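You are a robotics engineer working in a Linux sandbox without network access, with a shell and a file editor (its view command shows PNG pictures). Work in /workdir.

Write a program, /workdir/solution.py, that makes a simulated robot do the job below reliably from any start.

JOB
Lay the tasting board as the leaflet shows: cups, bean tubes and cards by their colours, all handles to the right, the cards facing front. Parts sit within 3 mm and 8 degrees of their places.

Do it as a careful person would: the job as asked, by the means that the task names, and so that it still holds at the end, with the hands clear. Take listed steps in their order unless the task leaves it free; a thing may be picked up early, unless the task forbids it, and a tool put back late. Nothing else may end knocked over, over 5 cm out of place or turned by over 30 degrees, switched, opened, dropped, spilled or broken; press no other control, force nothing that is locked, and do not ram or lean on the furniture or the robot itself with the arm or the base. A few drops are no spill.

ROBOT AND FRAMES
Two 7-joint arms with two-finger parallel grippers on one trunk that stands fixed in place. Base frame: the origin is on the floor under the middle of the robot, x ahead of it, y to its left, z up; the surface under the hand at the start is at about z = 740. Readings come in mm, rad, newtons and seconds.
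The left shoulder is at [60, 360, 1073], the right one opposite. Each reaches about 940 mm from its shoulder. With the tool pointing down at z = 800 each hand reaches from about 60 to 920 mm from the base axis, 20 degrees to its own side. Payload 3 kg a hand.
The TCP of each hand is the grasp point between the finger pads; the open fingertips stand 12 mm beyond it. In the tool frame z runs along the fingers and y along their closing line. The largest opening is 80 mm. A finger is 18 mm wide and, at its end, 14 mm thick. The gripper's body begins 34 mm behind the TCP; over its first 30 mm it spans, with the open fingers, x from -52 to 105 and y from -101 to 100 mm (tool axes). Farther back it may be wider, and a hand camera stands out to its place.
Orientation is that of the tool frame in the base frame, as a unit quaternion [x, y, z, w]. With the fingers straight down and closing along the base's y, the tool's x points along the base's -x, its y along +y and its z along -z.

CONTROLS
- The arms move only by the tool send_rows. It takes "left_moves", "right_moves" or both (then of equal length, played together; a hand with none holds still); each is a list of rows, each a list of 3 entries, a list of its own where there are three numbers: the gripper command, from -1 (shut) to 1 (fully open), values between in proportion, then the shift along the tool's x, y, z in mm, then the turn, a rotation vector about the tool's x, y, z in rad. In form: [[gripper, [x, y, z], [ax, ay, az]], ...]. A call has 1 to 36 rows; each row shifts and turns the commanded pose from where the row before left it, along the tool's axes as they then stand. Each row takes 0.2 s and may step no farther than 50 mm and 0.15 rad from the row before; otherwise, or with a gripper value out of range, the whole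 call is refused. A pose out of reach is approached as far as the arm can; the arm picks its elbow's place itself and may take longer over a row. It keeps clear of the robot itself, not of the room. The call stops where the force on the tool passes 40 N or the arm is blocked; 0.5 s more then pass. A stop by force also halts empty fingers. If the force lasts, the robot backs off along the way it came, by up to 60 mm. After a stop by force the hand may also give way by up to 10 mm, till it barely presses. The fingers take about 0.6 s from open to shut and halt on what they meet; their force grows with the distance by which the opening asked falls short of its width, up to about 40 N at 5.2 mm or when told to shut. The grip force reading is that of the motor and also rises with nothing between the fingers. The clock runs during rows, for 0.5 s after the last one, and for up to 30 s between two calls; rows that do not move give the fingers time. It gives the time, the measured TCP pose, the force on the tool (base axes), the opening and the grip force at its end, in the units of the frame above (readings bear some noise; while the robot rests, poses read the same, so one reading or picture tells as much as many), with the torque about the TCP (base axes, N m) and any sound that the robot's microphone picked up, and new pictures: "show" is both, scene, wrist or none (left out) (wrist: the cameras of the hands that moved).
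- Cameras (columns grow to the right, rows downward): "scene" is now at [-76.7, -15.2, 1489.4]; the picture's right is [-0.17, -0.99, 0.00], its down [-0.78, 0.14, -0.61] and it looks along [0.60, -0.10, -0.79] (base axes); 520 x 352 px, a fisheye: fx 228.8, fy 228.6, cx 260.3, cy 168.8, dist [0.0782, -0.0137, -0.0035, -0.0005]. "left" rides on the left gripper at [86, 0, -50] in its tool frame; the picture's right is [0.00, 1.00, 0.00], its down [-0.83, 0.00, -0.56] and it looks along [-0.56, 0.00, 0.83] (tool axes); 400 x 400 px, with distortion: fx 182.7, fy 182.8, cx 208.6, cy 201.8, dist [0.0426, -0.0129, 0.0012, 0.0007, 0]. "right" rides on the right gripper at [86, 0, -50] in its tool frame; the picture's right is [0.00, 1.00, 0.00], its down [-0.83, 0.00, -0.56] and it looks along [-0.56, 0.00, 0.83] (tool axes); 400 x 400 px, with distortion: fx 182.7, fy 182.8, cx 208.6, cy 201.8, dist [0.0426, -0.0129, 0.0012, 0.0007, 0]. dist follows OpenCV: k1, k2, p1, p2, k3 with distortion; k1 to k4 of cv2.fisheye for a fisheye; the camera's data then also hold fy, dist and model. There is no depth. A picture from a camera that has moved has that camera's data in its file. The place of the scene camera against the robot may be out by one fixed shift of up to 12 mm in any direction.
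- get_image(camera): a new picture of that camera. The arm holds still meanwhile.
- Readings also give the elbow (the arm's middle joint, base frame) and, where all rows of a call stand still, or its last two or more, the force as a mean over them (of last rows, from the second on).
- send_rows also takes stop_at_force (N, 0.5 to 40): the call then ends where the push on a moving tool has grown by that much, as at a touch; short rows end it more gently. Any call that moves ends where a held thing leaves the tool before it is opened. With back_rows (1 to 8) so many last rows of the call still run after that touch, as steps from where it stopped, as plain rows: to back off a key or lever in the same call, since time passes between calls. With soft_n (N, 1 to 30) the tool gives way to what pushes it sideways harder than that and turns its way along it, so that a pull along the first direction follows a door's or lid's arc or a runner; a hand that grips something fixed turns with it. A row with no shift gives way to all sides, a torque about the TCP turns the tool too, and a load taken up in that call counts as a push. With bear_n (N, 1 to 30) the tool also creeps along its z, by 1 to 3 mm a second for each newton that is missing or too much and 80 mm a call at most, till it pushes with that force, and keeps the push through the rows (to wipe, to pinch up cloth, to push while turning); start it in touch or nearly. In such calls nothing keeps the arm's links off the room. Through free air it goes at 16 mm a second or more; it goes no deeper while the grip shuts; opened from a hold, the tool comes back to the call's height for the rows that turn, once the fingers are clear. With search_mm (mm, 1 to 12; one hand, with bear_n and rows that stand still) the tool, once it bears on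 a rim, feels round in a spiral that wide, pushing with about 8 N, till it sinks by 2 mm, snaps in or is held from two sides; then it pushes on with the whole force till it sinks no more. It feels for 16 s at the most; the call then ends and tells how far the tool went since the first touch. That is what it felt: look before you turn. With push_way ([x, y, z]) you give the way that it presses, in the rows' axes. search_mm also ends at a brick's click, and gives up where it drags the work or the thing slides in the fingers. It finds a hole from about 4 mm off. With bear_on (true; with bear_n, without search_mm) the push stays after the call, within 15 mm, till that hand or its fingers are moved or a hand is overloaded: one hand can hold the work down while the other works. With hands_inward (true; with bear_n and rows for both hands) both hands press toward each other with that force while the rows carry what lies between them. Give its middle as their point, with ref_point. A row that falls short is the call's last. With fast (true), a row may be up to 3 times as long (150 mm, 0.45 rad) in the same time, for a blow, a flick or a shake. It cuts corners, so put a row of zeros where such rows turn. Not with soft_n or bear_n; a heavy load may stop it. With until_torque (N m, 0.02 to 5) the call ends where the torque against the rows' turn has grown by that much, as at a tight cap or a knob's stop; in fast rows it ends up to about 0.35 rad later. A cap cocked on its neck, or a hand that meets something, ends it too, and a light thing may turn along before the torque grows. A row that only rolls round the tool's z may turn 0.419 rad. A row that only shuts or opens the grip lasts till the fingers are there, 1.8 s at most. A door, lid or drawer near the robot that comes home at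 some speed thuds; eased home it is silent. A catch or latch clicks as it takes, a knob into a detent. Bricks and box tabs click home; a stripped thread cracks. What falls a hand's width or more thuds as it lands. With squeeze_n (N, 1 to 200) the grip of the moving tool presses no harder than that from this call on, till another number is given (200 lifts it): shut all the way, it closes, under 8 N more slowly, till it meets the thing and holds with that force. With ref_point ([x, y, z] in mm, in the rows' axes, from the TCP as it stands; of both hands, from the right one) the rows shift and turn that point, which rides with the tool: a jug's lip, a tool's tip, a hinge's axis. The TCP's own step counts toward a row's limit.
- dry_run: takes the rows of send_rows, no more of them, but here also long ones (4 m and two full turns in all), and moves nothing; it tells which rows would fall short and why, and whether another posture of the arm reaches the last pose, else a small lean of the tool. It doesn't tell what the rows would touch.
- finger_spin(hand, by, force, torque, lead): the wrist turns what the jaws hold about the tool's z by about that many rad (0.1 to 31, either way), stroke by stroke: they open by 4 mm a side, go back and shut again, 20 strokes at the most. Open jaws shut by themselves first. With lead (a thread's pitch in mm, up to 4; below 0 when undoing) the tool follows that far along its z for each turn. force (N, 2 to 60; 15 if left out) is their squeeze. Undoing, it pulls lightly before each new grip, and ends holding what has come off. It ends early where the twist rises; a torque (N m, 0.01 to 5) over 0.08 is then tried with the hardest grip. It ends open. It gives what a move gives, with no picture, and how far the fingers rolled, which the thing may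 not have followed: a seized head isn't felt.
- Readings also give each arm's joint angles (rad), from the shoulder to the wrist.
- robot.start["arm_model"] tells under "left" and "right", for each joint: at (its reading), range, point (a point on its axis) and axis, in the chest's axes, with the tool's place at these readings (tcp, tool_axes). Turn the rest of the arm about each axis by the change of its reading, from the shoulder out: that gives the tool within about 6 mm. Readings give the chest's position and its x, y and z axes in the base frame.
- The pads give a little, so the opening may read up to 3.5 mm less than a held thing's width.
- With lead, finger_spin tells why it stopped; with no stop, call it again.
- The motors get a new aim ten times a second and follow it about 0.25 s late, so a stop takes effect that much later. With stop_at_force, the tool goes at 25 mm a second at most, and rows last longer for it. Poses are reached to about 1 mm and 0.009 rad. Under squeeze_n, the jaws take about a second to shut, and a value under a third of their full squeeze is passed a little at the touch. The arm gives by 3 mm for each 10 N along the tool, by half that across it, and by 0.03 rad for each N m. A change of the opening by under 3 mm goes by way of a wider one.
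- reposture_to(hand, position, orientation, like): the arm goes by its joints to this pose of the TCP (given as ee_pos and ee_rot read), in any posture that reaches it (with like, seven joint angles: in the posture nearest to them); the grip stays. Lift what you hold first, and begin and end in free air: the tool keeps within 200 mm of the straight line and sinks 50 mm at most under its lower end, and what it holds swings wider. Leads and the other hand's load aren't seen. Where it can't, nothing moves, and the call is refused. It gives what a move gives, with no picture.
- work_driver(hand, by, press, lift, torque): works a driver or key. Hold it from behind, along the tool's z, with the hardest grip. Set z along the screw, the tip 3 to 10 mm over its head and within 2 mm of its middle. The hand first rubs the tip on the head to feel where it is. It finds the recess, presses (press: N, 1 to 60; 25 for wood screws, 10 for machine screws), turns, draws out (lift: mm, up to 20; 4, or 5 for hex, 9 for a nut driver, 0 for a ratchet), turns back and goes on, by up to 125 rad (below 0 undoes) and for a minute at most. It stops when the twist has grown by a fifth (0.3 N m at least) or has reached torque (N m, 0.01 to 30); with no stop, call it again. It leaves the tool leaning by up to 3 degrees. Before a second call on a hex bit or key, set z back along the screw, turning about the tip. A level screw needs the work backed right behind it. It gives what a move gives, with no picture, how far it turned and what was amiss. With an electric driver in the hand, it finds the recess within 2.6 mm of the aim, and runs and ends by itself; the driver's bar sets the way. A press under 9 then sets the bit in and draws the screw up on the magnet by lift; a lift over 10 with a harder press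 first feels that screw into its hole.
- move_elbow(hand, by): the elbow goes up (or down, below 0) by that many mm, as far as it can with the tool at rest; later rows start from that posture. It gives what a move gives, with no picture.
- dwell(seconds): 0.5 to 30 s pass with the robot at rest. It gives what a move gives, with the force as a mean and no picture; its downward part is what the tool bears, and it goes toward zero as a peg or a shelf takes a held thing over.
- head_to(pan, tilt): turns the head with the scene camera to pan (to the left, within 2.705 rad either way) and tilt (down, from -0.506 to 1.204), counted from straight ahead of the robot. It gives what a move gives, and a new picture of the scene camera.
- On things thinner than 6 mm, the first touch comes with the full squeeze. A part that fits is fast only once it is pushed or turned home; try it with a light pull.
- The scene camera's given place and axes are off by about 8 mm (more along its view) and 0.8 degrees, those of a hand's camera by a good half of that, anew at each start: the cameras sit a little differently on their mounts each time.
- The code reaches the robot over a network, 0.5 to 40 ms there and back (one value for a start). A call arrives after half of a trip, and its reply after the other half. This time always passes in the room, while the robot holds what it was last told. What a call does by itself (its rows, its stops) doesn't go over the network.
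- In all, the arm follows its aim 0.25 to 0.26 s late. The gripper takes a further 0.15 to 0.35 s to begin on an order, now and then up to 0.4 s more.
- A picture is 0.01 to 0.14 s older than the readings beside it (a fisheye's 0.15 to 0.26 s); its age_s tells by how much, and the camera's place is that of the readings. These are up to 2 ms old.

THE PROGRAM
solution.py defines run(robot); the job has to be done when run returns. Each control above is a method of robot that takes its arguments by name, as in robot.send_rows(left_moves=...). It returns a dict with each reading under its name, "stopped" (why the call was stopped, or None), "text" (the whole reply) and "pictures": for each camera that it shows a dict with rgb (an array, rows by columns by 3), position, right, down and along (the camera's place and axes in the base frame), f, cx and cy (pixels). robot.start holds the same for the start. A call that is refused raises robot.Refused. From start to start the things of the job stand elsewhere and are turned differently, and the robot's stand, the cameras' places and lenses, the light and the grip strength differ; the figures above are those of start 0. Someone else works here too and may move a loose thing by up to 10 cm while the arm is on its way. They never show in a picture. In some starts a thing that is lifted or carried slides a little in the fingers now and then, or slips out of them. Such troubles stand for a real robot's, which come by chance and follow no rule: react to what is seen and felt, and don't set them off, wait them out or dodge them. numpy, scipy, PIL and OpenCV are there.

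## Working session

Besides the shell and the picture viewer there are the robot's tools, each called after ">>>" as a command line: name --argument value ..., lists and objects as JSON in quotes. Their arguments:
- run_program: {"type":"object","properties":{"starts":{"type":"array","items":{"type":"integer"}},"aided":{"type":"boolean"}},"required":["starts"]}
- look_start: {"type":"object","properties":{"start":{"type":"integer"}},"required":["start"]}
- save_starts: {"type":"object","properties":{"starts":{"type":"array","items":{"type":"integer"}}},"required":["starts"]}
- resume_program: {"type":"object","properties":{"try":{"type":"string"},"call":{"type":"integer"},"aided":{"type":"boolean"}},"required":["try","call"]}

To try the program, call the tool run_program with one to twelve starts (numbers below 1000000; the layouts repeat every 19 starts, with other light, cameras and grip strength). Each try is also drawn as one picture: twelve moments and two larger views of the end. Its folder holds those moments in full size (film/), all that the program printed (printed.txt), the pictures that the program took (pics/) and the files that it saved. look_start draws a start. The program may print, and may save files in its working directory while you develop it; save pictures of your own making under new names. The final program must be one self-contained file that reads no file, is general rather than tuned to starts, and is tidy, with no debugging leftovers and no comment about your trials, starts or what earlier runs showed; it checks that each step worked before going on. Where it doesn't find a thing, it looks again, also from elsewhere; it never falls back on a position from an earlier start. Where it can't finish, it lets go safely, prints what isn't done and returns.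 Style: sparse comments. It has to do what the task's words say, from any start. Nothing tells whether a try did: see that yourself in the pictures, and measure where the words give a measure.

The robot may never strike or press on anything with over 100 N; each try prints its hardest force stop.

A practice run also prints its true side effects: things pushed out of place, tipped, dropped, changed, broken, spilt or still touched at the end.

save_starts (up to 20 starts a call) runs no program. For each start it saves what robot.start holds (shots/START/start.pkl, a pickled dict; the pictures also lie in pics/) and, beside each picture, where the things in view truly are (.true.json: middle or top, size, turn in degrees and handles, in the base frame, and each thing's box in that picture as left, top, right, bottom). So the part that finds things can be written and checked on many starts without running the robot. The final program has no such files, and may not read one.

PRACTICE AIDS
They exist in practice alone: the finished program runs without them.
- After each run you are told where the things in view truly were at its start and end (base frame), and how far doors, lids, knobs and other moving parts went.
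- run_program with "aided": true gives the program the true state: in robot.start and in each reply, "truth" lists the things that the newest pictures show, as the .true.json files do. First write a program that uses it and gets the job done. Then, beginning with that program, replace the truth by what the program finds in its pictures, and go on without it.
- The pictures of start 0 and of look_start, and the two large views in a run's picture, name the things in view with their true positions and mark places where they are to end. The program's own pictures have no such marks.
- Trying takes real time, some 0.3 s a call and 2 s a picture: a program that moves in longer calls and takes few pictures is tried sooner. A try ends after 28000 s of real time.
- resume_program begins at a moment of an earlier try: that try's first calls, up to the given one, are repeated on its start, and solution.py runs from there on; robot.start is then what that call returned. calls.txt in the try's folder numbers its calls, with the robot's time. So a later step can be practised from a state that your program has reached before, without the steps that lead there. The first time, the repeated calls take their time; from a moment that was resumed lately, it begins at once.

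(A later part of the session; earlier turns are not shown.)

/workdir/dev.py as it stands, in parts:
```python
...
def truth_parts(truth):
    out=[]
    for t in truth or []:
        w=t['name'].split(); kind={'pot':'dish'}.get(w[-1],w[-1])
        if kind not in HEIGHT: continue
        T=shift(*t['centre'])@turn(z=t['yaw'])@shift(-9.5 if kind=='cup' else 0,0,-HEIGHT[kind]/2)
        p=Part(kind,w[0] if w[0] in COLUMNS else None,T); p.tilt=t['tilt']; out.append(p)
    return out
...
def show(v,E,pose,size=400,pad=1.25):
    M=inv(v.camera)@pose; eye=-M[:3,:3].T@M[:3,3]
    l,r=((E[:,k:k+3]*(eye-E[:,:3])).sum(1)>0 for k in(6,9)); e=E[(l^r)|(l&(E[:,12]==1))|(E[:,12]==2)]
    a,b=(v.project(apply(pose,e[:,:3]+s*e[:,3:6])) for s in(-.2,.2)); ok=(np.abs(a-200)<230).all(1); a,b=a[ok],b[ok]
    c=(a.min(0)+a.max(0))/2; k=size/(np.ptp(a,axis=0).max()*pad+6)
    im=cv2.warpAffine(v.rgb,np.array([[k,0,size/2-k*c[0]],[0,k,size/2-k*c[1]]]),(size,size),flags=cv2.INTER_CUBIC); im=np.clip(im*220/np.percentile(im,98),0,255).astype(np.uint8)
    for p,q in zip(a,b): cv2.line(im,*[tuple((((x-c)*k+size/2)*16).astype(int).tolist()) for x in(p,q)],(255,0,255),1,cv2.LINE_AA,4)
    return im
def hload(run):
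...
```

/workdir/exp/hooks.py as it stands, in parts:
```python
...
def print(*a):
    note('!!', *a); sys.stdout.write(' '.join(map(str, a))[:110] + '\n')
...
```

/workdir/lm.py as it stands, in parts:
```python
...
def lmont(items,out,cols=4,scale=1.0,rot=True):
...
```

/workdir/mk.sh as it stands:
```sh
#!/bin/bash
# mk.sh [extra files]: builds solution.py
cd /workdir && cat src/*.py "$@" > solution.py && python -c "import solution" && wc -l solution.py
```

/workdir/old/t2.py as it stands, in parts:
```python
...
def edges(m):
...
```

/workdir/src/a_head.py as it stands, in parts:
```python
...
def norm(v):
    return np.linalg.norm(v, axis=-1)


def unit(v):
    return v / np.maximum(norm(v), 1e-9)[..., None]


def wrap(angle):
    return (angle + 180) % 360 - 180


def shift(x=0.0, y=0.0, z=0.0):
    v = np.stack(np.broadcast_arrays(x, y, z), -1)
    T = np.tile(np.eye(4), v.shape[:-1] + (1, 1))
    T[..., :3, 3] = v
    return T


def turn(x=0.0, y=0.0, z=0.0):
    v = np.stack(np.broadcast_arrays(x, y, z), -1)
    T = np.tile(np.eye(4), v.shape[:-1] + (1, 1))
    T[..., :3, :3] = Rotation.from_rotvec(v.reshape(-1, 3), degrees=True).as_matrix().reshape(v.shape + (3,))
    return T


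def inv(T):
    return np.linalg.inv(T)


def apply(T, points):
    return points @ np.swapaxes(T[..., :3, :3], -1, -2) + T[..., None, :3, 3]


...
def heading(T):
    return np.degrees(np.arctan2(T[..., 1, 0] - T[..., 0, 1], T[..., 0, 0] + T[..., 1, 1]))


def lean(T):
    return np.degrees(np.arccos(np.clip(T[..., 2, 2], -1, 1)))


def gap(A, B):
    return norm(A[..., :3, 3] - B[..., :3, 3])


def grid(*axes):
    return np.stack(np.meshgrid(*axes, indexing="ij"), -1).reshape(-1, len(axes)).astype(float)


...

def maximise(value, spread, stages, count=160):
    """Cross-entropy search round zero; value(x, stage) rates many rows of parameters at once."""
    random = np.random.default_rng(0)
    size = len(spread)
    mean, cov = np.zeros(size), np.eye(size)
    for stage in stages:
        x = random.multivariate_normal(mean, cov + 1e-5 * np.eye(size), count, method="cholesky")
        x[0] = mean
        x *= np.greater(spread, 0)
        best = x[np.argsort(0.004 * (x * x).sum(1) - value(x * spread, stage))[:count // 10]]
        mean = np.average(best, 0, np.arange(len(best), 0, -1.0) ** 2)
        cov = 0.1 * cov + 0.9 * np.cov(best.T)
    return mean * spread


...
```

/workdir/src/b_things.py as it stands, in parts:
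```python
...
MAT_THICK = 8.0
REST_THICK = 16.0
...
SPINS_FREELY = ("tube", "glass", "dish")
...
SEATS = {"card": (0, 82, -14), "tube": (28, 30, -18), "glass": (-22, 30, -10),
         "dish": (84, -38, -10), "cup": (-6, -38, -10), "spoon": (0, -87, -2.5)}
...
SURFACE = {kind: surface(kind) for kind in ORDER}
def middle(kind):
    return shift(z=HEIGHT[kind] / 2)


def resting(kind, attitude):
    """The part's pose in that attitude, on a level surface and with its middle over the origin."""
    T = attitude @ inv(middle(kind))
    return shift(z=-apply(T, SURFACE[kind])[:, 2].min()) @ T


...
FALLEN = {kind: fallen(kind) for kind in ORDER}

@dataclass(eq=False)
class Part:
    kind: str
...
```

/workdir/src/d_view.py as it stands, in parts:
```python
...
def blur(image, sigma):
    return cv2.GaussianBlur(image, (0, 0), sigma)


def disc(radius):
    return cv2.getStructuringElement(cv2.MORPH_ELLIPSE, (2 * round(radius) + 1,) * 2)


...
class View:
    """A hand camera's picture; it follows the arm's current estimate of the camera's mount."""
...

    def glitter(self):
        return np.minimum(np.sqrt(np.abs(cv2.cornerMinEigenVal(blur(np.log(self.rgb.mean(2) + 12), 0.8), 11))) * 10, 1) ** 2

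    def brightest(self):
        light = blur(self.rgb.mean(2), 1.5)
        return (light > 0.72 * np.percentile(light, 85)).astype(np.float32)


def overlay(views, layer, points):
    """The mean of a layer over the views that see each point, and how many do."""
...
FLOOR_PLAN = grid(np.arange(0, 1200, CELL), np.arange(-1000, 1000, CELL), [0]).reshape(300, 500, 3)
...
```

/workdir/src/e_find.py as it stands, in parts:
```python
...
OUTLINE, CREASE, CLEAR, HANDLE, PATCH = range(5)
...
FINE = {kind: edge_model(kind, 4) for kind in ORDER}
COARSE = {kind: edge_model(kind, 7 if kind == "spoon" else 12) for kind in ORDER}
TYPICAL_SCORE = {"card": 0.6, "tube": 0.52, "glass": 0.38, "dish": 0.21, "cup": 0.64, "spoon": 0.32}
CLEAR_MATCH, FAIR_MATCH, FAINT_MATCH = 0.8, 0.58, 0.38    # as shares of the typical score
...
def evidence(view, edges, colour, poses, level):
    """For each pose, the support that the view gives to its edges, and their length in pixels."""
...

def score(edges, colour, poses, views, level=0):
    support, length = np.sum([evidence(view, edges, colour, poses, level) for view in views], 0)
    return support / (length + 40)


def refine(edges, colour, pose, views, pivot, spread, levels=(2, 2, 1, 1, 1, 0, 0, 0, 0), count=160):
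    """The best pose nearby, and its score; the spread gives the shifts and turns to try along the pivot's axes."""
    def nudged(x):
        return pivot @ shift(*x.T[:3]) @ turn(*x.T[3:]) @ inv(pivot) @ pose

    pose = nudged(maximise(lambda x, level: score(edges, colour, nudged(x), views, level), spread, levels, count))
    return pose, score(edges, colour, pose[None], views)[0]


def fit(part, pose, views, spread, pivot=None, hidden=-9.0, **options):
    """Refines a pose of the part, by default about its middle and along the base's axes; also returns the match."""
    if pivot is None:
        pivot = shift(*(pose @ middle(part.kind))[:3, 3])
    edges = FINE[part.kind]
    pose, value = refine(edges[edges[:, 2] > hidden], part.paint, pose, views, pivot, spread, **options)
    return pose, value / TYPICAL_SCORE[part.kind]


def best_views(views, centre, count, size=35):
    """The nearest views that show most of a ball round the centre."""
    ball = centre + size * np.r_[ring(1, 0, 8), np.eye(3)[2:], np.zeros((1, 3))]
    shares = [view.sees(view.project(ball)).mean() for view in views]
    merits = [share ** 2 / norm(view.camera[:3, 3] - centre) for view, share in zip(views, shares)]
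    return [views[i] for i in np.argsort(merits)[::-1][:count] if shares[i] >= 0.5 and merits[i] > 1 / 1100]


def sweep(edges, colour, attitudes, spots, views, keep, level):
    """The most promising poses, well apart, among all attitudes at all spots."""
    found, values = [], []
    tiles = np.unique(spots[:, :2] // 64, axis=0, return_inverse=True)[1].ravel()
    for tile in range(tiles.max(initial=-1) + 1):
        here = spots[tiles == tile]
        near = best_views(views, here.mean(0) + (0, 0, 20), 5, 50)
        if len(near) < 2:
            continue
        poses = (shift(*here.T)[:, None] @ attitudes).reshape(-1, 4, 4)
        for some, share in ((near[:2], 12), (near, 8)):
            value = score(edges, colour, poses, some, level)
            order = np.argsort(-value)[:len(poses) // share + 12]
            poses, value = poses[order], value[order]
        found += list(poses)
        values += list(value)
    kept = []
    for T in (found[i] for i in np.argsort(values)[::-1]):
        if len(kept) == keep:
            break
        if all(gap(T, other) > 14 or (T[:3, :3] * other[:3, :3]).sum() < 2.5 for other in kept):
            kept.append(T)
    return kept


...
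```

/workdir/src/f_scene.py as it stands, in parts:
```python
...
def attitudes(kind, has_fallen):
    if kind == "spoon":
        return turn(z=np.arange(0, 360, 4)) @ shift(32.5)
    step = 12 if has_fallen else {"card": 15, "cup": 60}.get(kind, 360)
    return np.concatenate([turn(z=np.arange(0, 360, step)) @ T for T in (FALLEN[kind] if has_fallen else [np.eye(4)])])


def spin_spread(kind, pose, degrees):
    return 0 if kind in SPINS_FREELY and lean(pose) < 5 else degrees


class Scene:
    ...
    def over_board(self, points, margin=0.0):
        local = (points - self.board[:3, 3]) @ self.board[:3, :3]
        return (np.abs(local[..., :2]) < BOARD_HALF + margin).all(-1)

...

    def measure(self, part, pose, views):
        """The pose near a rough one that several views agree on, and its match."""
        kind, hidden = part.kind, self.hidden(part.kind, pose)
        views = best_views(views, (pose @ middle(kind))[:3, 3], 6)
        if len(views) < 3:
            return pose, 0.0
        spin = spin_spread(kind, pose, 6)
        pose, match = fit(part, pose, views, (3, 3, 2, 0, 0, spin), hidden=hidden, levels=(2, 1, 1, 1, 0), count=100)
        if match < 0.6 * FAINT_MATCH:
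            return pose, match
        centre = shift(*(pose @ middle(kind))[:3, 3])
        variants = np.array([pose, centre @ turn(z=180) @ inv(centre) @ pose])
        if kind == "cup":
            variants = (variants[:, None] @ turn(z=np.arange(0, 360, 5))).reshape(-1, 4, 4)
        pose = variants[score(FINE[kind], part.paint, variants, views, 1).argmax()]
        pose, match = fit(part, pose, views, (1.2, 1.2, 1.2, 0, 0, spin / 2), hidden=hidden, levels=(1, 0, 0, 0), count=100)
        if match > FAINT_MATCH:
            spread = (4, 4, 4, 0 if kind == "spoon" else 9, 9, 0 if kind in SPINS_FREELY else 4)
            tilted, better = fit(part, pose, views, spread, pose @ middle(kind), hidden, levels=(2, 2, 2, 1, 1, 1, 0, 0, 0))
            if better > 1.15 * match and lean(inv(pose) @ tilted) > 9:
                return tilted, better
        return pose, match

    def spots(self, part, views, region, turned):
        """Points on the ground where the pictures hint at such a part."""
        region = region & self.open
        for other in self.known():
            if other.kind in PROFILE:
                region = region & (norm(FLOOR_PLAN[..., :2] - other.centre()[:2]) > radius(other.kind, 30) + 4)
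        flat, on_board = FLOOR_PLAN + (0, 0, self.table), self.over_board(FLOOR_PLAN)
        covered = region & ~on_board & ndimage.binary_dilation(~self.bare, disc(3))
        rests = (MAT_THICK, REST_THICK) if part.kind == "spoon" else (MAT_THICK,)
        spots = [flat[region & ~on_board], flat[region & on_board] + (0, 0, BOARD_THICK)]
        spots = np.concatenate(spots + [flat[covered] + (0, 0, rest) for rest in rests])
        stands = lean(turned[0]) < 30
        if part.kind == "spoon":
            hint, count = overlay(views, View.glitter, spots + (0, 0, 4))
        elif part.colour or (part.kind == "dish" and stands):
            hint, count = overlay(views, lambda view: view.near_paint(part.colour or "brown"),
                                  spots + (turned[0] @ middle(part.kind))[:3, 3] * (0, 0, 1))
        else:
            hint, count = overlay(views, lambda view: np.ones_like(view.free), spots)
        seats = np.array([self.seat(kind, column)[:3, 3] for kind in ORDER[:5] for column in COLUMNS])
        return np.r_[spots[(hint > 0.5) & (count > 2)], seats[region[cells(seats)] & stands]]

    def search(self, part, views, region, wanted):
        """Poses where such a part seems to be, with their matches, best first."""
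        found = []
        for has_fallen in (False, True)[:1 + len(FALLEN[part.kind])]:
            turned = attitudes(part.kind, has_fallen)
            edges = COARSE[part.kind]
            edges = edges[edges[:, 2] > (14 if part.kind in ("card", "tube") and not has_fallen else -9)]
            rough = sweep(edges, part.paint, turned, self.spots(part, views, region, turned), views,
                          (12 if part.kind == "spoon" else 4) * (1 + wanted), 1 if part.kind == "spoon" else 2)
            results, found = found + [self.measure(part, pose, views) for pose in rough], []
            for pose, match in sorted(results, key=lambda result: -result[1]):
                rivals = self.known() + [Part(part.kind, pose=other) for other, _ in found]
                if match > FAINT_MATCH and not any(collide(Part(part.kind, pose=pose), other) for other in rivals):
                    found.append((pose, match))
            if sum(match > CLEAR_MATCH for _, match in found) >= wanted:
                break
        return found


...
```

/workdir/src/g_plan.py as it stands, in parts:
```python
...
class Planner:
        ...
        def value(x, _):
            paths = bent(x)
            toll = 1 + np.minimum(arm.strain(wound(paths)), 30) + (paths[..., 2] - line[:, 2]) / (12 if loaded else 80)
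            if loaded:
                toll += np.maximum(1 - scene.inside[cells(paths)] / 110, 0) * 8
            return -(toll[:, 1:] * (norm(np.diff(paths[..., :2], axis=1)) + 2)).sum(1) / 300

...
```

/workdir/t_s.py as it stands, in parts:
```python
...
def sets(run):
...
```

View /workdir/v/m.png

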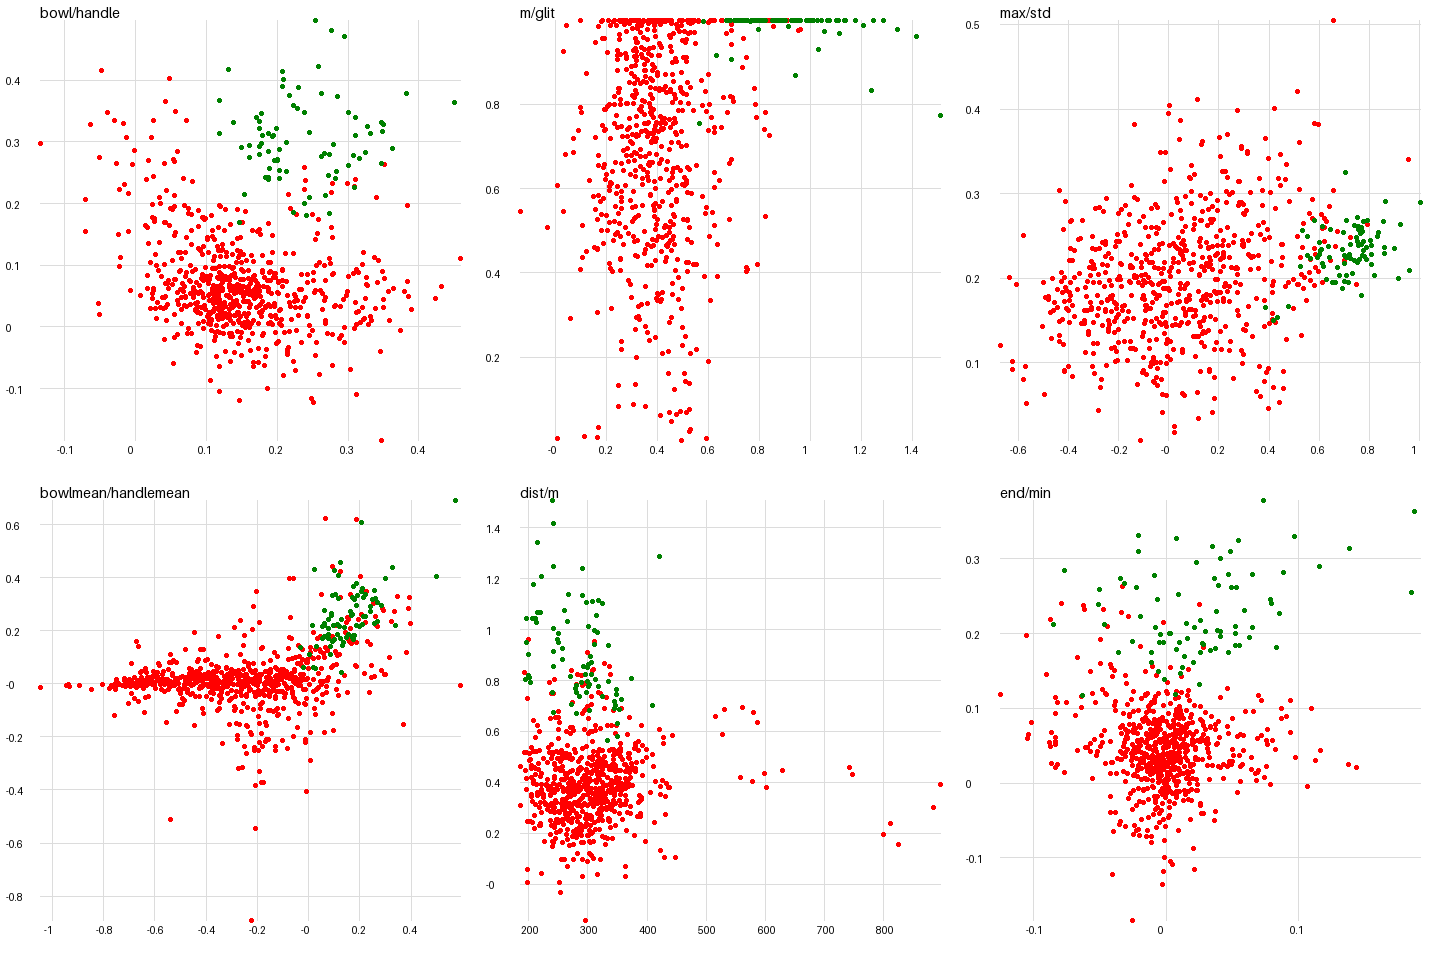

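```bash
cd /workdir && export OMP_NUM_THREADS=1 && python - <<'E'
def sub(path, *pairs):
    s=open(path).read()
    for a,b in zip(pairs[::2],pairs[1::2]):
        assert s.count(a)==1,(path,a,s.count(a))
        s=s.replace(a,b)
    open(path,'w').write(s)
open('sub.py','w').write('''def sub(path, *pairs):
    s=open(path).read()
    for a,b in zip(pairs[::2],pairs[1::2]):
        assert s.count(a)==1,(path,a,s.count(a))
        s=s.replace(a,b)
    open(path,'w').write(s)
def between(path, a, b, new):
    s=open(path).read(); assert s.count(a)==1,(path,a); i=s.index(a); j=s.index(b,i+1) if b else len(s)
    open(path,'w').write(s[:i]+new+s[j:])
''')
from sub import *
sub('src/a_head.py','def maximise(value, spread, stages, count=160):\n    """Cross-entropy search round zero; value(x, stage) rates many rows of parameters at once."""',
 'def maximise(value, spread, stages, count=160, prior=0.004):\n    """Cross-entropy search, drawn towards zero by the prior; value(x, stage) rates many rows of parameters at once."""',
 'np.argsort(0.004 * (x * x)','np.argsort(prior * (x * x)')
between('src/e_find.py','def score(','def fit(','''def score(edges, colour, poses, views, level=0):
    def mean_support(some):
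        support, length = np.sum([evidence(view, some, colour, poses, level) for view in views], 0)
        return support / (length + 40)

    if colour != "pale":
        return mean_support(edges)
    # A spoon's bowl and handle both have to be there.
    halves = mean_support(edges[edges[:, 0] < -19]), mean_support(edges[edges[:, 0] >= -19])
    return 0.75 * np.minimum(*halves) + 0.25 * np.maximum(*halves)


def refine(edges, colour, pose, views, pivot, spread, levels=(2, 2, 1, 1, 1, 0, 0, 0, 0), **options):
    """The best pose nearby, and its score; the spread gives the shifts and turns to try along the pivot's axes."""
    def nudged(x):
        return pivot @ shift(*x.T[:3]) @ turn(*x.T[3:]) @ inv(pivot) @ pose

    pose = nudged(maximise(lambda x, level: score(edges, colour, nudged(x), views, level), spread, levels, **options))
    return pose, score(edges, colour, pose[None], views)[0]


''')
sub('src/e_find.py','"spoon": 0.32}','"spoon": 0.25}')
sub('src/b_things.py','''@dataclass(eq=False)
class Part:''','''def levelled(kind, pose):
    """The pose turned about the part's middle into the nearest attitude in which it can rest."""
    up = pose[2, :3]
    ups = np.array([T[2, :3] for T in [np.eye(4)] + FALLEN[kind]])
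    if kind in SPINS_FREELY:
        ups = np.c_[np.outer(norm(ups[:, :2]), unit(up[:2])), ups[:, 2]]
    wanted = ups[(ups @ up).argmax()]
    angle = np.degrees(np.arccos(min(wanted @ up, 1)))
    return pose @ middle(kind) @ turn(*unit(np.cross(wanted, up)) * angle) @ inv(middle(kind))


def lowest(kind, pose):
    return apply(pose, SURFACE[kind])[:, 2].min()


@dataclass(eq=False)
class Part:''','''    T = attitude @ inv(middle(kind))
    return shift(z=-apply(T, SURFACE[kind])[:, 2].min()) @ T
''','''    T = attitude @ inv(middle(kind))
    return shift(z=-lowest(kind, T)) @ T
''')
s=open('src/b_things.py').read(); blk='''def lowest(kind, pose):
    return apply(pose, SURFACE[kind])[:, 2].min()


'''
s=s.replace(blk,'').replace('def resting(',blk+'def resting('); open('src/b_things.py','w').write(s)
between('src/f_scene.py','    def measure(','    def spots(','''    def supports(self, kind, pose):
        """The heights of the surfaces on which the part may rest there."""
        if self.over_board((pose @ middle(kind))[:3, 3]):
            return self.board[2, 3] + np.array([0, SEATS[kind][2]])
        return self.table + np.array([0, MAT_THICK, REST_THICK][:2 + (kind == "spoon")])

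    def measure(self, part, pose, views):
        """The pose near a rough one that several views agree on, and its match."""
        kind, hidden = part.kind, self.hidden(part.kind, pose)
        views = best_views(views, (pose @ middle(kind))[:3, 3], 6)
        if len(views) < 3:
            return pose, 0.0
        spin = spin_spread(kind, levelled(kind, pose), 6)
        pose, match = fit(part, pose, views, (3, 3, 2, 0, 0, spin), hidden=hidden, levels=(2, 1, 1, 1, 0), count=100)
        if match < 0.6 * FAINT_MATCH:
            return pose, match
        centre = shift(*(pose @ middle(kind))[:3, 3])
        variants = np.array([pose, centre @ turn(z=180) @ inv(centre) @ pose])
        if kind == "cup":
            variants = (variants[:, None] @ turn(z=np.arange(0, 360, 5))).reshape(-1, 4, 4)
        pose = variants[score(FINE[kind], part.paint, variants, views, 1).argmax()]

        flat = levelled(kind, pose)
        rises = self.supports(kind, flat) - lowest(kind, flat)
        rests = [fit(part, shift(z=rise) @ flat, views, (1.2 + abs(rise) / 3,) * 2 + (0, 0, 0, spin / 2), hidden=hidden,
                     levels=(1, 1, 0, 0, 0), count=100) for rise in rises if abs(rise) < max(10, np.abs(rises).min() + 1)]
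        rest, match = max(rests, key=lambda result: result[1])
        spread = (3, 3, 3, 0 if kind == "spoon" else 8, 8, 0 if kind in SPINS_FREELY else 4)
        propped, better = fit(part, pose, views, spread, pose @ middle(kind), hidden, levels=(2, 2, 1, 1, 1, 0, 0, 0))
        if better > match + 0.25 and lowest(kind, propped) > self.supports(kind, propped).min() - 2:
            return propped, better
        return rest, match

''')
E
./mk.sh; cat > t_f2.py <<'E'
from t_s import *
for run in sys.argv[1:]:
  for name,sc,views,parts,c in sets(run):
    t0=time.time(); txt=[]
    if c is None:
      for key in dict.fromkeys((p.kind,p.colour) for p in sc.parts):
        group=[p for p in sc.parts if (p.kind,p.colour)==key]; kind=key[0]; true=[q for q in parts if (q.kind,q.colour)==key]; t=time.time()
        out=sc.search(group[0],views,sc.open,len(group)); w=[]
        for T,s in out:
            p=Part(*key,T); q=min(true,key=lambda q:norm(q.centre()-p.centre()),default=None)
            d=norm(q.centre()-p.centre()) if q else 99; dy=0 if kind in SPINS_FREELY else wrap(heading(T)-heading(q.pose))
            good=d<5 and abs(dy)<10 and abs(lean(T)-q.tilt)<3
            w.append(f"{s*100:.0f}"+(''+(f"({d:.0f},{dy:.0f})" if d>2.4 or abs(dy)>3 else '') if good else f'n({d:.0f},{dy:.0f},{lean(T):.0f})' if d<30 else 'x'))
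        for p,(T,s) in zip(group,out): p.pose=T
        txt.append((kind+' ')*(key[1] in(None,'red'))+','.join(w)+(f'[{time.time()-t:.0f}s]' if time.time()-t>8 else ''))
      print(run[4:],' '.join(txt),f'{time.time()-t0:.0f}s',flush=True)
    else:
      for q in parts:
        if norm(q.centre()[:2]-c[:2])<190 and len(best_views(views,q.centre(),3))==3 and q.tilt<20:
            T,s=sc.measure(q,shift(1,-1,1)@q.pose,views); p=Part(q.kind,pose=T); d=norm(q.centre()-p.centre()); dy=0 if q.kind in SPINS_FREELY else wrap(heading(T)-heading(q.pose))
            txt.append(f"{q.kind[:2]}{s*100:.0f}"+(f"({d:.0f},{dy:.0f},{lean(T):.0f}/{q.tilt})" if d>2 or abs(dy)>3 or abs(lean(T)-q.tilt)>3 else ''))
      print(name[10:],*txt,flush=True)
E
(timeout 570 python t_f2.py 014_start0 013_start3 013_start4 013_start6 013_start7 013_start8  > o1.txt 2>&1 &  timeout 570 python t_f2.py 014_start3 013_start9 013_start10 013_start12 013_start15 013_start17 > o2.txt 2>&1; wait); cat o1.txt o2.txt
```

```text
1534 solution.py
start0 card 107 105,67x 96 tube 87 103 100 cup 97[9s] 97 92 dish 89 glass 98,89,75[40s] spoon 112,76(3,0),43x[15s] 96s
:34 gl103 cu106 gl69
:39 tu90 ca95 sp124 tu112 sp116
:44 ca144 ca107
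:49 ca103 ca117
:54 ca88 tu88 sp116 tu103 sp104 tu100 sp171
:73 tu79 ca59
:84 ca99 tu0
:94 sp103 sp100 tu103 sp138
:163 ca56 gl139 cu101 gl72
:227 cu134 gl81 cu104(0,-149,0/0)
:287 cu118 gl76 cu109
:304 ca72 tu97 cu92 ca99 gl98 cu105
:364 sp103 tu111 sp100
:376 sp133 tu122 sp126
:386 sp94 tu103 sp118
:525 ca92 tu81 gl160 cu79(1,-86,0/0) ca99 gl88 cu92(1,-45,0/0) gl133
:693 tu107 gl101(0,0,3/0) cu92 sp139(3,-0,0/0) ca65 tu108 gl75(3,0,0/0) cu102 di127
start3 card 94 134 95 tube 93 106 97 cup 98 111 91 dish 122 glass 120,92,91 spoon 82,80,50x,47x,45x,45x,41x[14s] 46s
start4 card 125 139,45x,43x 93 tube 92 98 89 cup 90 103 88 dish 100 glass 117,107,47[39s] spoon 116,77,70,49n(17,2,0),47x[16s] 85s
start6 card 113 126 67 tube 90 105 92 cup 92(2,0) 80[16s] 83 dish 95 glass 102,85,53,41x[32s] spoon 112,105,79(2,1),42x[11s] 86s
start7 card 124 127 102 tube 93 115 110 cup 99 99 89 dish 93 glass 108,88,78[36s] spoon 97,75,45x,42x[13s] 80s
start8 card 102 125 69 tube 92 108 94 cup 99 97 91 dish 111 glass 124,118,46[37s] spoon 103,81,57x,56n(16,2,0),49n(18,-0,0),46n(17,-5,0),43x[15s] 87s
start3 card 136 126,65x 98 tube 94 115 113 cup 97[8s] 105 99 dish 112 glass 113,92,87 spoon 85,79,58x,49x,48n(17,-4,0),42x,41n(19,-165,0),40x,39x[17s] 64s
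:34 sp89 tu97 sp142 ca113 tu108
:49 ca112 tu91 ca161 tu106 sp84 ca122 tu97 sp85
:68 tu83 ca125 tu111 sp87
:88 tu88 ca121(1,-179,5/6) tu120 sp74
:134 tu99 ca99(1,-179,0/0) sp119 tu123 sp100
:139 tu90 ca169 tu117 sp62 ca144 tu108
:149 tu91 sp89 tu104 sp154
:154 tu82 ca101(1,-179,0/0) sp120 tu132 sp89
:184 tu104 sp87 tu113 sp118
:275 sp83 tu93 sp83 ca133 tu100
:292 sp77 tu93 sp76 ca131 tu103
:345 tu93 ca108 sp98 tu114 sp98
:355 sp91 tu105 sp127 tu121
:369 ca73 tu89 cu92 gl67 di88
:374 ca74 cu89 gl72 di88
:379 ca134 tu72 gl126
:384 ca111 tu75 tu117 gl82
:432 ca71 tu87 cu88 gl71 di87
:438 ca76 tu89 cu91 gl65 di83
:444 gl101 gl80
:467 cu115 di73
:492 gl115 tu110 gl115 cu100 ca88 tu93 cu117 di161
:515 ca84 tu78 gl120 cu64 tu100 gl125 cu111 ca87 tu92 cu114
:539 tu94 gl111 cu99 tu113 cu108 di179
:545 cu70 gl73
:555 ca99 tu78 gl117 cu77 tu102 cu102 gl93
:619 ca62 tu74 gl51 tu84 cu78 sp140 gl52
:856 ca67 tu91 gl148 ca126 tu90 gl147 cu108 ca91 tu85 gl93 cu109
:976 sp109
start9 card 130 130 104,45x tube 95 111 99 cup 99 109 97 dish 92 glass 129,119[34s] spoon 119,113,81,45x,40x,40n(17,-1,0)[15s] 76s
start10 card 114 138,72x 81 tube 95 107 105 cup 105 103 100 dish 101 glass 128,79,63[40s] spoon 104,87,73,52x,47x,40x[17s] 86s
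start12 card 103 128 89 tube 94 106 106 cup 97 102 98 dish 92x glass 86,44x[31s] spoon 99,97,56n(4,6,5),43x,43x,38x[13s] 74s
start15 card 108 126 74 tube 94 109 101 cup 96 105 90 dish 101 glass 84,66,63,42x,38x[39s] spoon 113,85,48x,44n(11,2,0),41x,41n(17,2,0)[13s] 86s
start17 card 120 132,70x 83 tube 92 111 102 cup 93 [15s] 99 dish 98 glass 110,102,68[36s] spoon 104,85,49x,43n(10,4,0),43x[13s] 87s
```

```bash
cd /workdir && export OMP_NUM_THREADS=1 && python - <<'E'
from sub import *
sub('src/f_scene.py','''        variants = np.array([pose, centre @ turn(z=180) @ inv(centre) @ pose])
        if kind == "cup":
            variants = (variants[:, None] @ turn(z=np.arange(0, 360, 5))).reshape(-1, 4, 4)
        pose = variants[score(FINE[kind], part.paint, variants, views, 1).argmax()]
''','''        variants = np.array([pose, centre @ turn(z=180) @ inv(centre) @ pose])
        pose = variants[score(FINE[kind], part.paint, variants, views, 1).argmax()]
        if kind == "cup":
            variants = pose @ turn(z=np.arange(0, 360, 4))
            pose = variants[score(FINE[kind][FINE[kind][:, 12] == HANDLE], part.paint, variants, views, 1).argmax()]
''')
E
./mk.sh; cat > /tmp/a.py <<'E'
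import sys; sys.path.insert(0,'/workdir')
from t_s import *
it=[]
for run in ('014_start0','014_start3','013_start17','013_start7'):
    name,sc,views,parts,c=next(sets(run)); sc.parts=[p for p in parts if p.kind not in('spoon',)]
    p=Part('spoon'); turned=attitudes('spoon',False); spots=sc.spots(p,views,sc.open,turned); say(run,len(spots))
    for q in parts:
        if q.kind=='spoon':
            bowl=(q.pose@shift(-32.5))[:3,3]; d=norm(spots-bowl); here=spots[d<5]; near=best_views(views,bowl+(0,0,20),5,50)
            if not len(here): say('  no spot',bowl,d.min()); continue
            poses=(shift(*here.T)[:,None]@turned).reshape(-1,4,4); ok=np.abs(wrap(heading(poses)-heading(q.pose)))<6
            say('  ',bowl,len(near),*[(int(100*score(COARSE['spoon'],'pale',poses[ok],vs,lv).max()),int(100*score(COARSE['spoon'],'pale',poses[~ok],vs,lv).max())) for lv in(1,2) for vs in(near[:2],near)],'true',int(100*sc.measure(p,q.pose,views)[1]))
    if run[-2:]=='17':
        q=[q for q in parts if str(q)=='green cup'][0]; sc.parts=[]; T,m=sc.measure(q,q.pose,views); say('cup',m*100,T[:3,3],lean(T),len(best_views(views,q.centre(),6)))
        for v in best_views(views,q.centre(),4): it.append(('cup',show(v,FINE['cup'][::2],q.pose,pad=1.6)))
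    if run=='014_start3':
        sc.parts=[]; q=Part('card','green')
        for T,m in sc.search(q,views,sc.open,1)[1:]:
            say('card',m*100,T[:3,3],lean(T))
            for v in best_views(views,T[:3,3],4): it.append(('card',show(v,FINE['card'][::2],T,pad=1.8)))
L,arms,sc=hload('014_start3')
for i in range(134,138):
    q=[q for q in truth_parts(L[i]['truth']) if q.kind=='card']; 
    if q: q=min(q,key=lambda q:q.centre()[1]); it.append((str(tr(L[i],q.colour+' origin')[0][1:]),show(L[i]['view'],FINE['card'][::2],q.pose,pad=1.8)))
lmont(it,'v/m.png',4,.8)
E
python /tmp/a.py
```

```text
1535 solution.py
014_start0 2490
   [444.5, -454.0, 756.2] 5 (10, 9) (4, 6) (11, 10) (9, 8) true 83
   [562.5, -454.0, 756.2] 5 (6, 7) (10, 5) (9, 10) (16, 11) true 112
   [680.5, -454.0, 756.2] 5 (8, 8) (9, 7) (11, 9) (11, 11) true 57
014_start3 3096
   [438.5, -316.7, 756.2] 5 (7, 10) (6, 9) (9, 10) (7, 10) true 79
   [556.5, -309.7, 756.2] 5 (5, 8) (4, 5) (10, 9) (10, 8) true 91
   [673.5, -302.7, 756.2] 5 (8, 8) (7, 5) (9, 9) (9, 8) true 84
card 65.0 [526.9, 126.1, 759.7] 3.8
013_start17 2795
   [448.5, -469.7, 756.2] 2 (10, 7) (10, 7) (12, 8) (12, 8) true 89
   [566.5, -463.7, 756.2] 4 (10, 8) (10, 10) (10, 10) (12, 11) true 84
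   [684.5, -457.7, 756.2] 5 (8, 9) (9, 9) (12, 10) (13, 7) true 104
cup 0.0 [457.6, 365.4, 748.0] 0.0 2
013_start7 2954
   [472.5, -407.0, 756.2] 1 (7, 9) (7, 9) (7, 9) (7, 9) true 68
   [590.5, -406.0, 756.2] 5 (5, 6) (5, 4) (8, 8) (8, 7) true 74
   [708.5, -406.0, 756.2] 5 (9, 7) (7, 5) (9, 7) (8, 6) true 96Traceback (most recent call last):
  File "/tmp/a.py", line 24, in <module>
    if q: q=min(q,key=lambda q:q.centre()[1]); it.append((str(tr(L[i],q.colour+' origin')[0][1:]),show(L[i]['view'],FINE['card'][::2],q.pose,pad=1.8)))
                                                                                                  ~~~~^^^^^^^^^^^^^^^^^^^^^^^^^^^^^^^^^^^^^^^^^^^^^^^
  File "/workdir/dev.py", line 45, in show
    c=(a.min(0)+a.max(0))/2; k=size/(np.ptp(a,axis=0).max()*pad+6)
       ~~~~~^^^
    return umr_minimum(a, axis, None, out, keepdims, initial, where)
ValueError: zero-size array to reduction operation minimum which has no identity
```

```bash
cd /workdir && export OMP_NUM_THREADS=1 && cat > /tmp/a.py <<'E'
import sys; sys.path.insert(0,'/workdir')
from t_s import *
def tophat(r,d,sg):
    def f(v):
        g=np.log(blur(v.rgb.min(2),0.6)+12); t=cv2.morphologyEx(g,cv2.MORPH_TOPHAT,disc(r))
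        return blur(cv2.dilate(t,disc(d)),sg)
    return f
def both(v):
    g=np.log(blur(v.rgb.min(2),0.6)+12); t=cv2.morphologyEx(g,cv2.MORPH_TOPHAT,disc(3))
    return blur(cv2.dilate(t,disc(3)),1.5)*np.minimum(np.sqrt(np.abs(cv2.cornerMinEigenVal(g,9)))*5,1)
def corner(v):
    g=np.log(blur(v.rgb.min(2),0.8)+12); return np.sqrt(np.abs(cv2.cornerMinEigenVal(g,9)))
def blob(v):
    g=np.log(blur(v.rgb.min(2),1.1)+12); xx,yy,xy=cv2.Sobel(g,-1,2,0),cv2.Sobel(g,-1,0,2),cv2.Sobel(g,-1,1,1)
    t=np.maximum(-(xx+yy)/2-np.hypot((xx-yy)/2,xy),0); return blur(cv2.dilate(t,disc(3)),1.5)
for run in sys.argv[1:]:
    name,sc,views,parts,c=next(sets(run)); w=[]
    for f in (tophat(2,3,1.5),tophat(3,2,2),both,corner,blob):
        H=np.max([(lambda h,n:h*(n>1))(*overlay(views,f,FLOOR_PLAN+(0,0,z))) for z in (744,752,760)],0)*sc.open
        pk=(H==cv2.dilate(H,disc(3)))&(H>0); P=FLOOR_PLAN[pk][np.argsort(-H[pk])]; r=[]
        for q in parts:
            if q.kind=='spoon':
                d=norm(P[:,:2]-(q.pose@shift(-32.5))[:2,3]); k=np.argmax(d<9) if d.min()<9 else -1; r.append(f'{k}/{d[k]:.0f}')
        w.append(' '.join(r))
    print(run[4:],' | '.join(w),flush=True)
E
(timeout 570 python /tmp/a.py 014_start0 013_start3 013_start4 013_start6 013_start7 013_start8  > o1.txt 2>&1 &  timeout 570 python /tmp/a.py 014_start3 013_start9 013_start10 013_start12 013_start15 013_start17 > o2.txt 2>&1; wait); cat o1.txt o2.txt
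```

```text
start0 3/2 0/2 7/8 | 2/2 3/2 -1/727 | 1/2 0/2 -1/1211 | 7/2 6/2 14/6 | 0/4 1/2 -1/1126
start3 0/4 2/4 1/7 | 0/4 3/2 1/7 | 0/4 2/2 1/7 | 1/3 5/5 6/7 | 1/3 2/2 0/7
start4 -1/1395 4/5 0/6 | 10/4 5/5 0/6 | 5/4 2/5 0/6 | 17/3 11/3 5/6 | 5/3 1/3 0/6
start6 0/7 1/4 2/6 | 0/7 3/4 2/6 | 0/7 2/3 1/6 | 0/7 3/3 2/6 | 0/7 2/4 1/6
start7 0/4 2/2 1/4 | 0/5 2/2 1/4 | 0/5 2/2 1/4 | 0/5 5/3 7/8 | 0/5 2/2 1/4
start8 2/6 0/6 5/4 | 0/6 1/2 8/4 | 0/6 1/2 6/4 | 3/5 2/3 36/5 | 1/6 0/2 -1/1220
start3 0/4 2/4 -1/401 | 0/4 1/4 2/7 | 0/4 2/4 -1/698 | 2/4 6/5 -1/698 | 0/4 2/4 -1/402
start9 2/4 3/6 0/8 | 1/4 5/7 0/8 | 1/4 2/6 0/8 | 9/6 14/2 6/8 | 1/4 2/2 0/8
start10 2/5 7/3 0/7 | 0/5 6/3 3/7 | 0/5 2/3 1/7 | 3/5 7/5 17/7 | 1/5 0/3 2/7
start12 1/3 2/4 0/7 | 1/3 2/4 0/7 | 1/3 2/4 0/7 | 2/3 11/4 6/7 | 1/3 2/4 0/7
start15 1/3 4/4 -1/1113 | 2/3 8/4 4/6 | 1/3 4/4 3/6 | 7/5 12/3 -1/1028 | 1/5 3/4 -1/1032
start17 1/2 6/1 0/4 | 0/2 8/1 2/4 | 0/5 3/1 1/4 | 0/5 23/3 8/2 | 0/5 2/1 1/4
```

```bash
cd /workdir && export OMP_NUM_THREADS=1 && python - <<'E'
from sub import *
between('src/d_view.py','    def glitter(','    def brightest','''    def glints(self):
        light = np.log(blur(self.rgb.min(2), 1.1) + 12)
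        xx, yy, xy = (cv2.Sobel(light, -1, *order) for order in ((2, 0), (0, 2), (1, 1)))
        return blur(cv2.dilate(np.maximum(-(xx + yy) / 2 - np.hypot((xx - yy) / 2, xy), 0), disc(3)), 1.5)

''')
sub('src/f_scene.py','''        if part.kind == "spoon":
            hint, count = overlay(views, View.glitter, spots + (0, 0, 4))
        elif part.colour or''','''        if part.kind == "spoon":
            hint, count = overlay(views, View.glints, spots + (0, 0, 4))
            return (spots[np.argsort(-hint * (count > 1))[:320], None] + grid([-1, 1], [-1, 1], [0])).reshape(-1, 3)
        if part.colour or''','turn(z=np.arange(0, 360, 4)) @ shift(32.5)','turn(z=np.arange(0, 360, 3)) @ shift(32.5)',
'''views,
                          (12 if part.kind == "spoon" else 4) * (1 + wanted), 1 if part.kind == "spoon" else 2)''','''views, 4 + 4 * wanted)''')
sub('src/e_find.py','def sweep(edges, colour, attitudes, spots, views, keep, level):','def sweep(edges, colour, attitudes, spots, views, keep):','score(edges, colour, poses, some, level)','score(edges, colour, poses, some, 2)')
E
./mk.sh; cat > t_s2.py <<'E'
from t_s import *
for run in sys.argv[1:]:
    name,sc,views,parts,c=next(sets(run)); sc.parts=[p for p in parts if p.kind!='spoon']; true=[p for p in parts if p.kind=='spoon']; t=time.time()
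    p=Part('spoon'); turned=attitudes('spoon',False); spots=sc.spots(p,views,sc.open,turned)
    rough=np.array(sweep(COARSE['spoon'],'pale',turned,spots,views,40)); w=[]; t1=time.time()-t
    for q in true:
        d=gap(rough,q.pose)+np.abs(wrap(heading(rough)-heading(q.pose)))/2; w.append(f"{np.argmax(d<8) if d.min()<8 else -1}/{norm(spots-(q.pose@shift(-32.5))[:3,3]).min():.0f}")
    t=time.time(); out=sc.search(p,views,sc.open,3)
    print(run[4:],*w,'%.0fs'%t1,'|',*[f"{m*100:.0f}({d:.0f})" if d<25 else f"{m*100:.0f}x" for T,m in out for d in [min(gap(T,q.pose) for q in true)]],'%.0fs'%(time.time()-t),flush=True)
E
(timeout 570 python t_s2.py 014_start0 013_start3 013_start4 013_start6 013_start7 013_start8  > o1.txt 2>&1 &  timeout 570 python t_s2.py 014_start3 013_start9 013_start10 013_start12 013_start15 013_start17 > o2.txt 2>&1; wait); cat o1.txt o2.txt
```

```text
1537 solution.py
start0 2/1 0/1 4/1 4s | 112(1) 84(1) 76(3) 8s
start3 0/1 2/1 1/1 4s | 82(1) 80(1) 77(1) 5s
start4 -1/1 1/1 0/1 3s | 116(1) 77(1) 4s
start6 -1/1 0/1 1/1 3s | 112(1) 105(1) 75(3) 4s
start7 -1/1 1/1 0/1 3s | 97(1) 75(1) 6s
start8 -1/1 2/1 1/1 4s | 103(1) 81(1) 56(16) 49(18) 6s
start3 6/1 0/1 4/1 4s | 91(1) 85(2) 79(1) 49(17) 42(17) 6s
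start9 4/1 0/1 1/1 3s | 119(1) 113(1) 81(1) 41x 6s
start10 0/1 1/1 4/1 3s | 104(1) 87(1) 73(2) 5s
start12 19/1 1/1 2/1 3s | 99(1) 97(1) 79(0) 48(17) 42(16) 5s
start15 -1/1 1/1 0/1 3s | 113(2) 85(2) 44(11) 4s
start17 2/1 1/1 0/1 3s | 104(0) 85(1) 64(1) 6s
```

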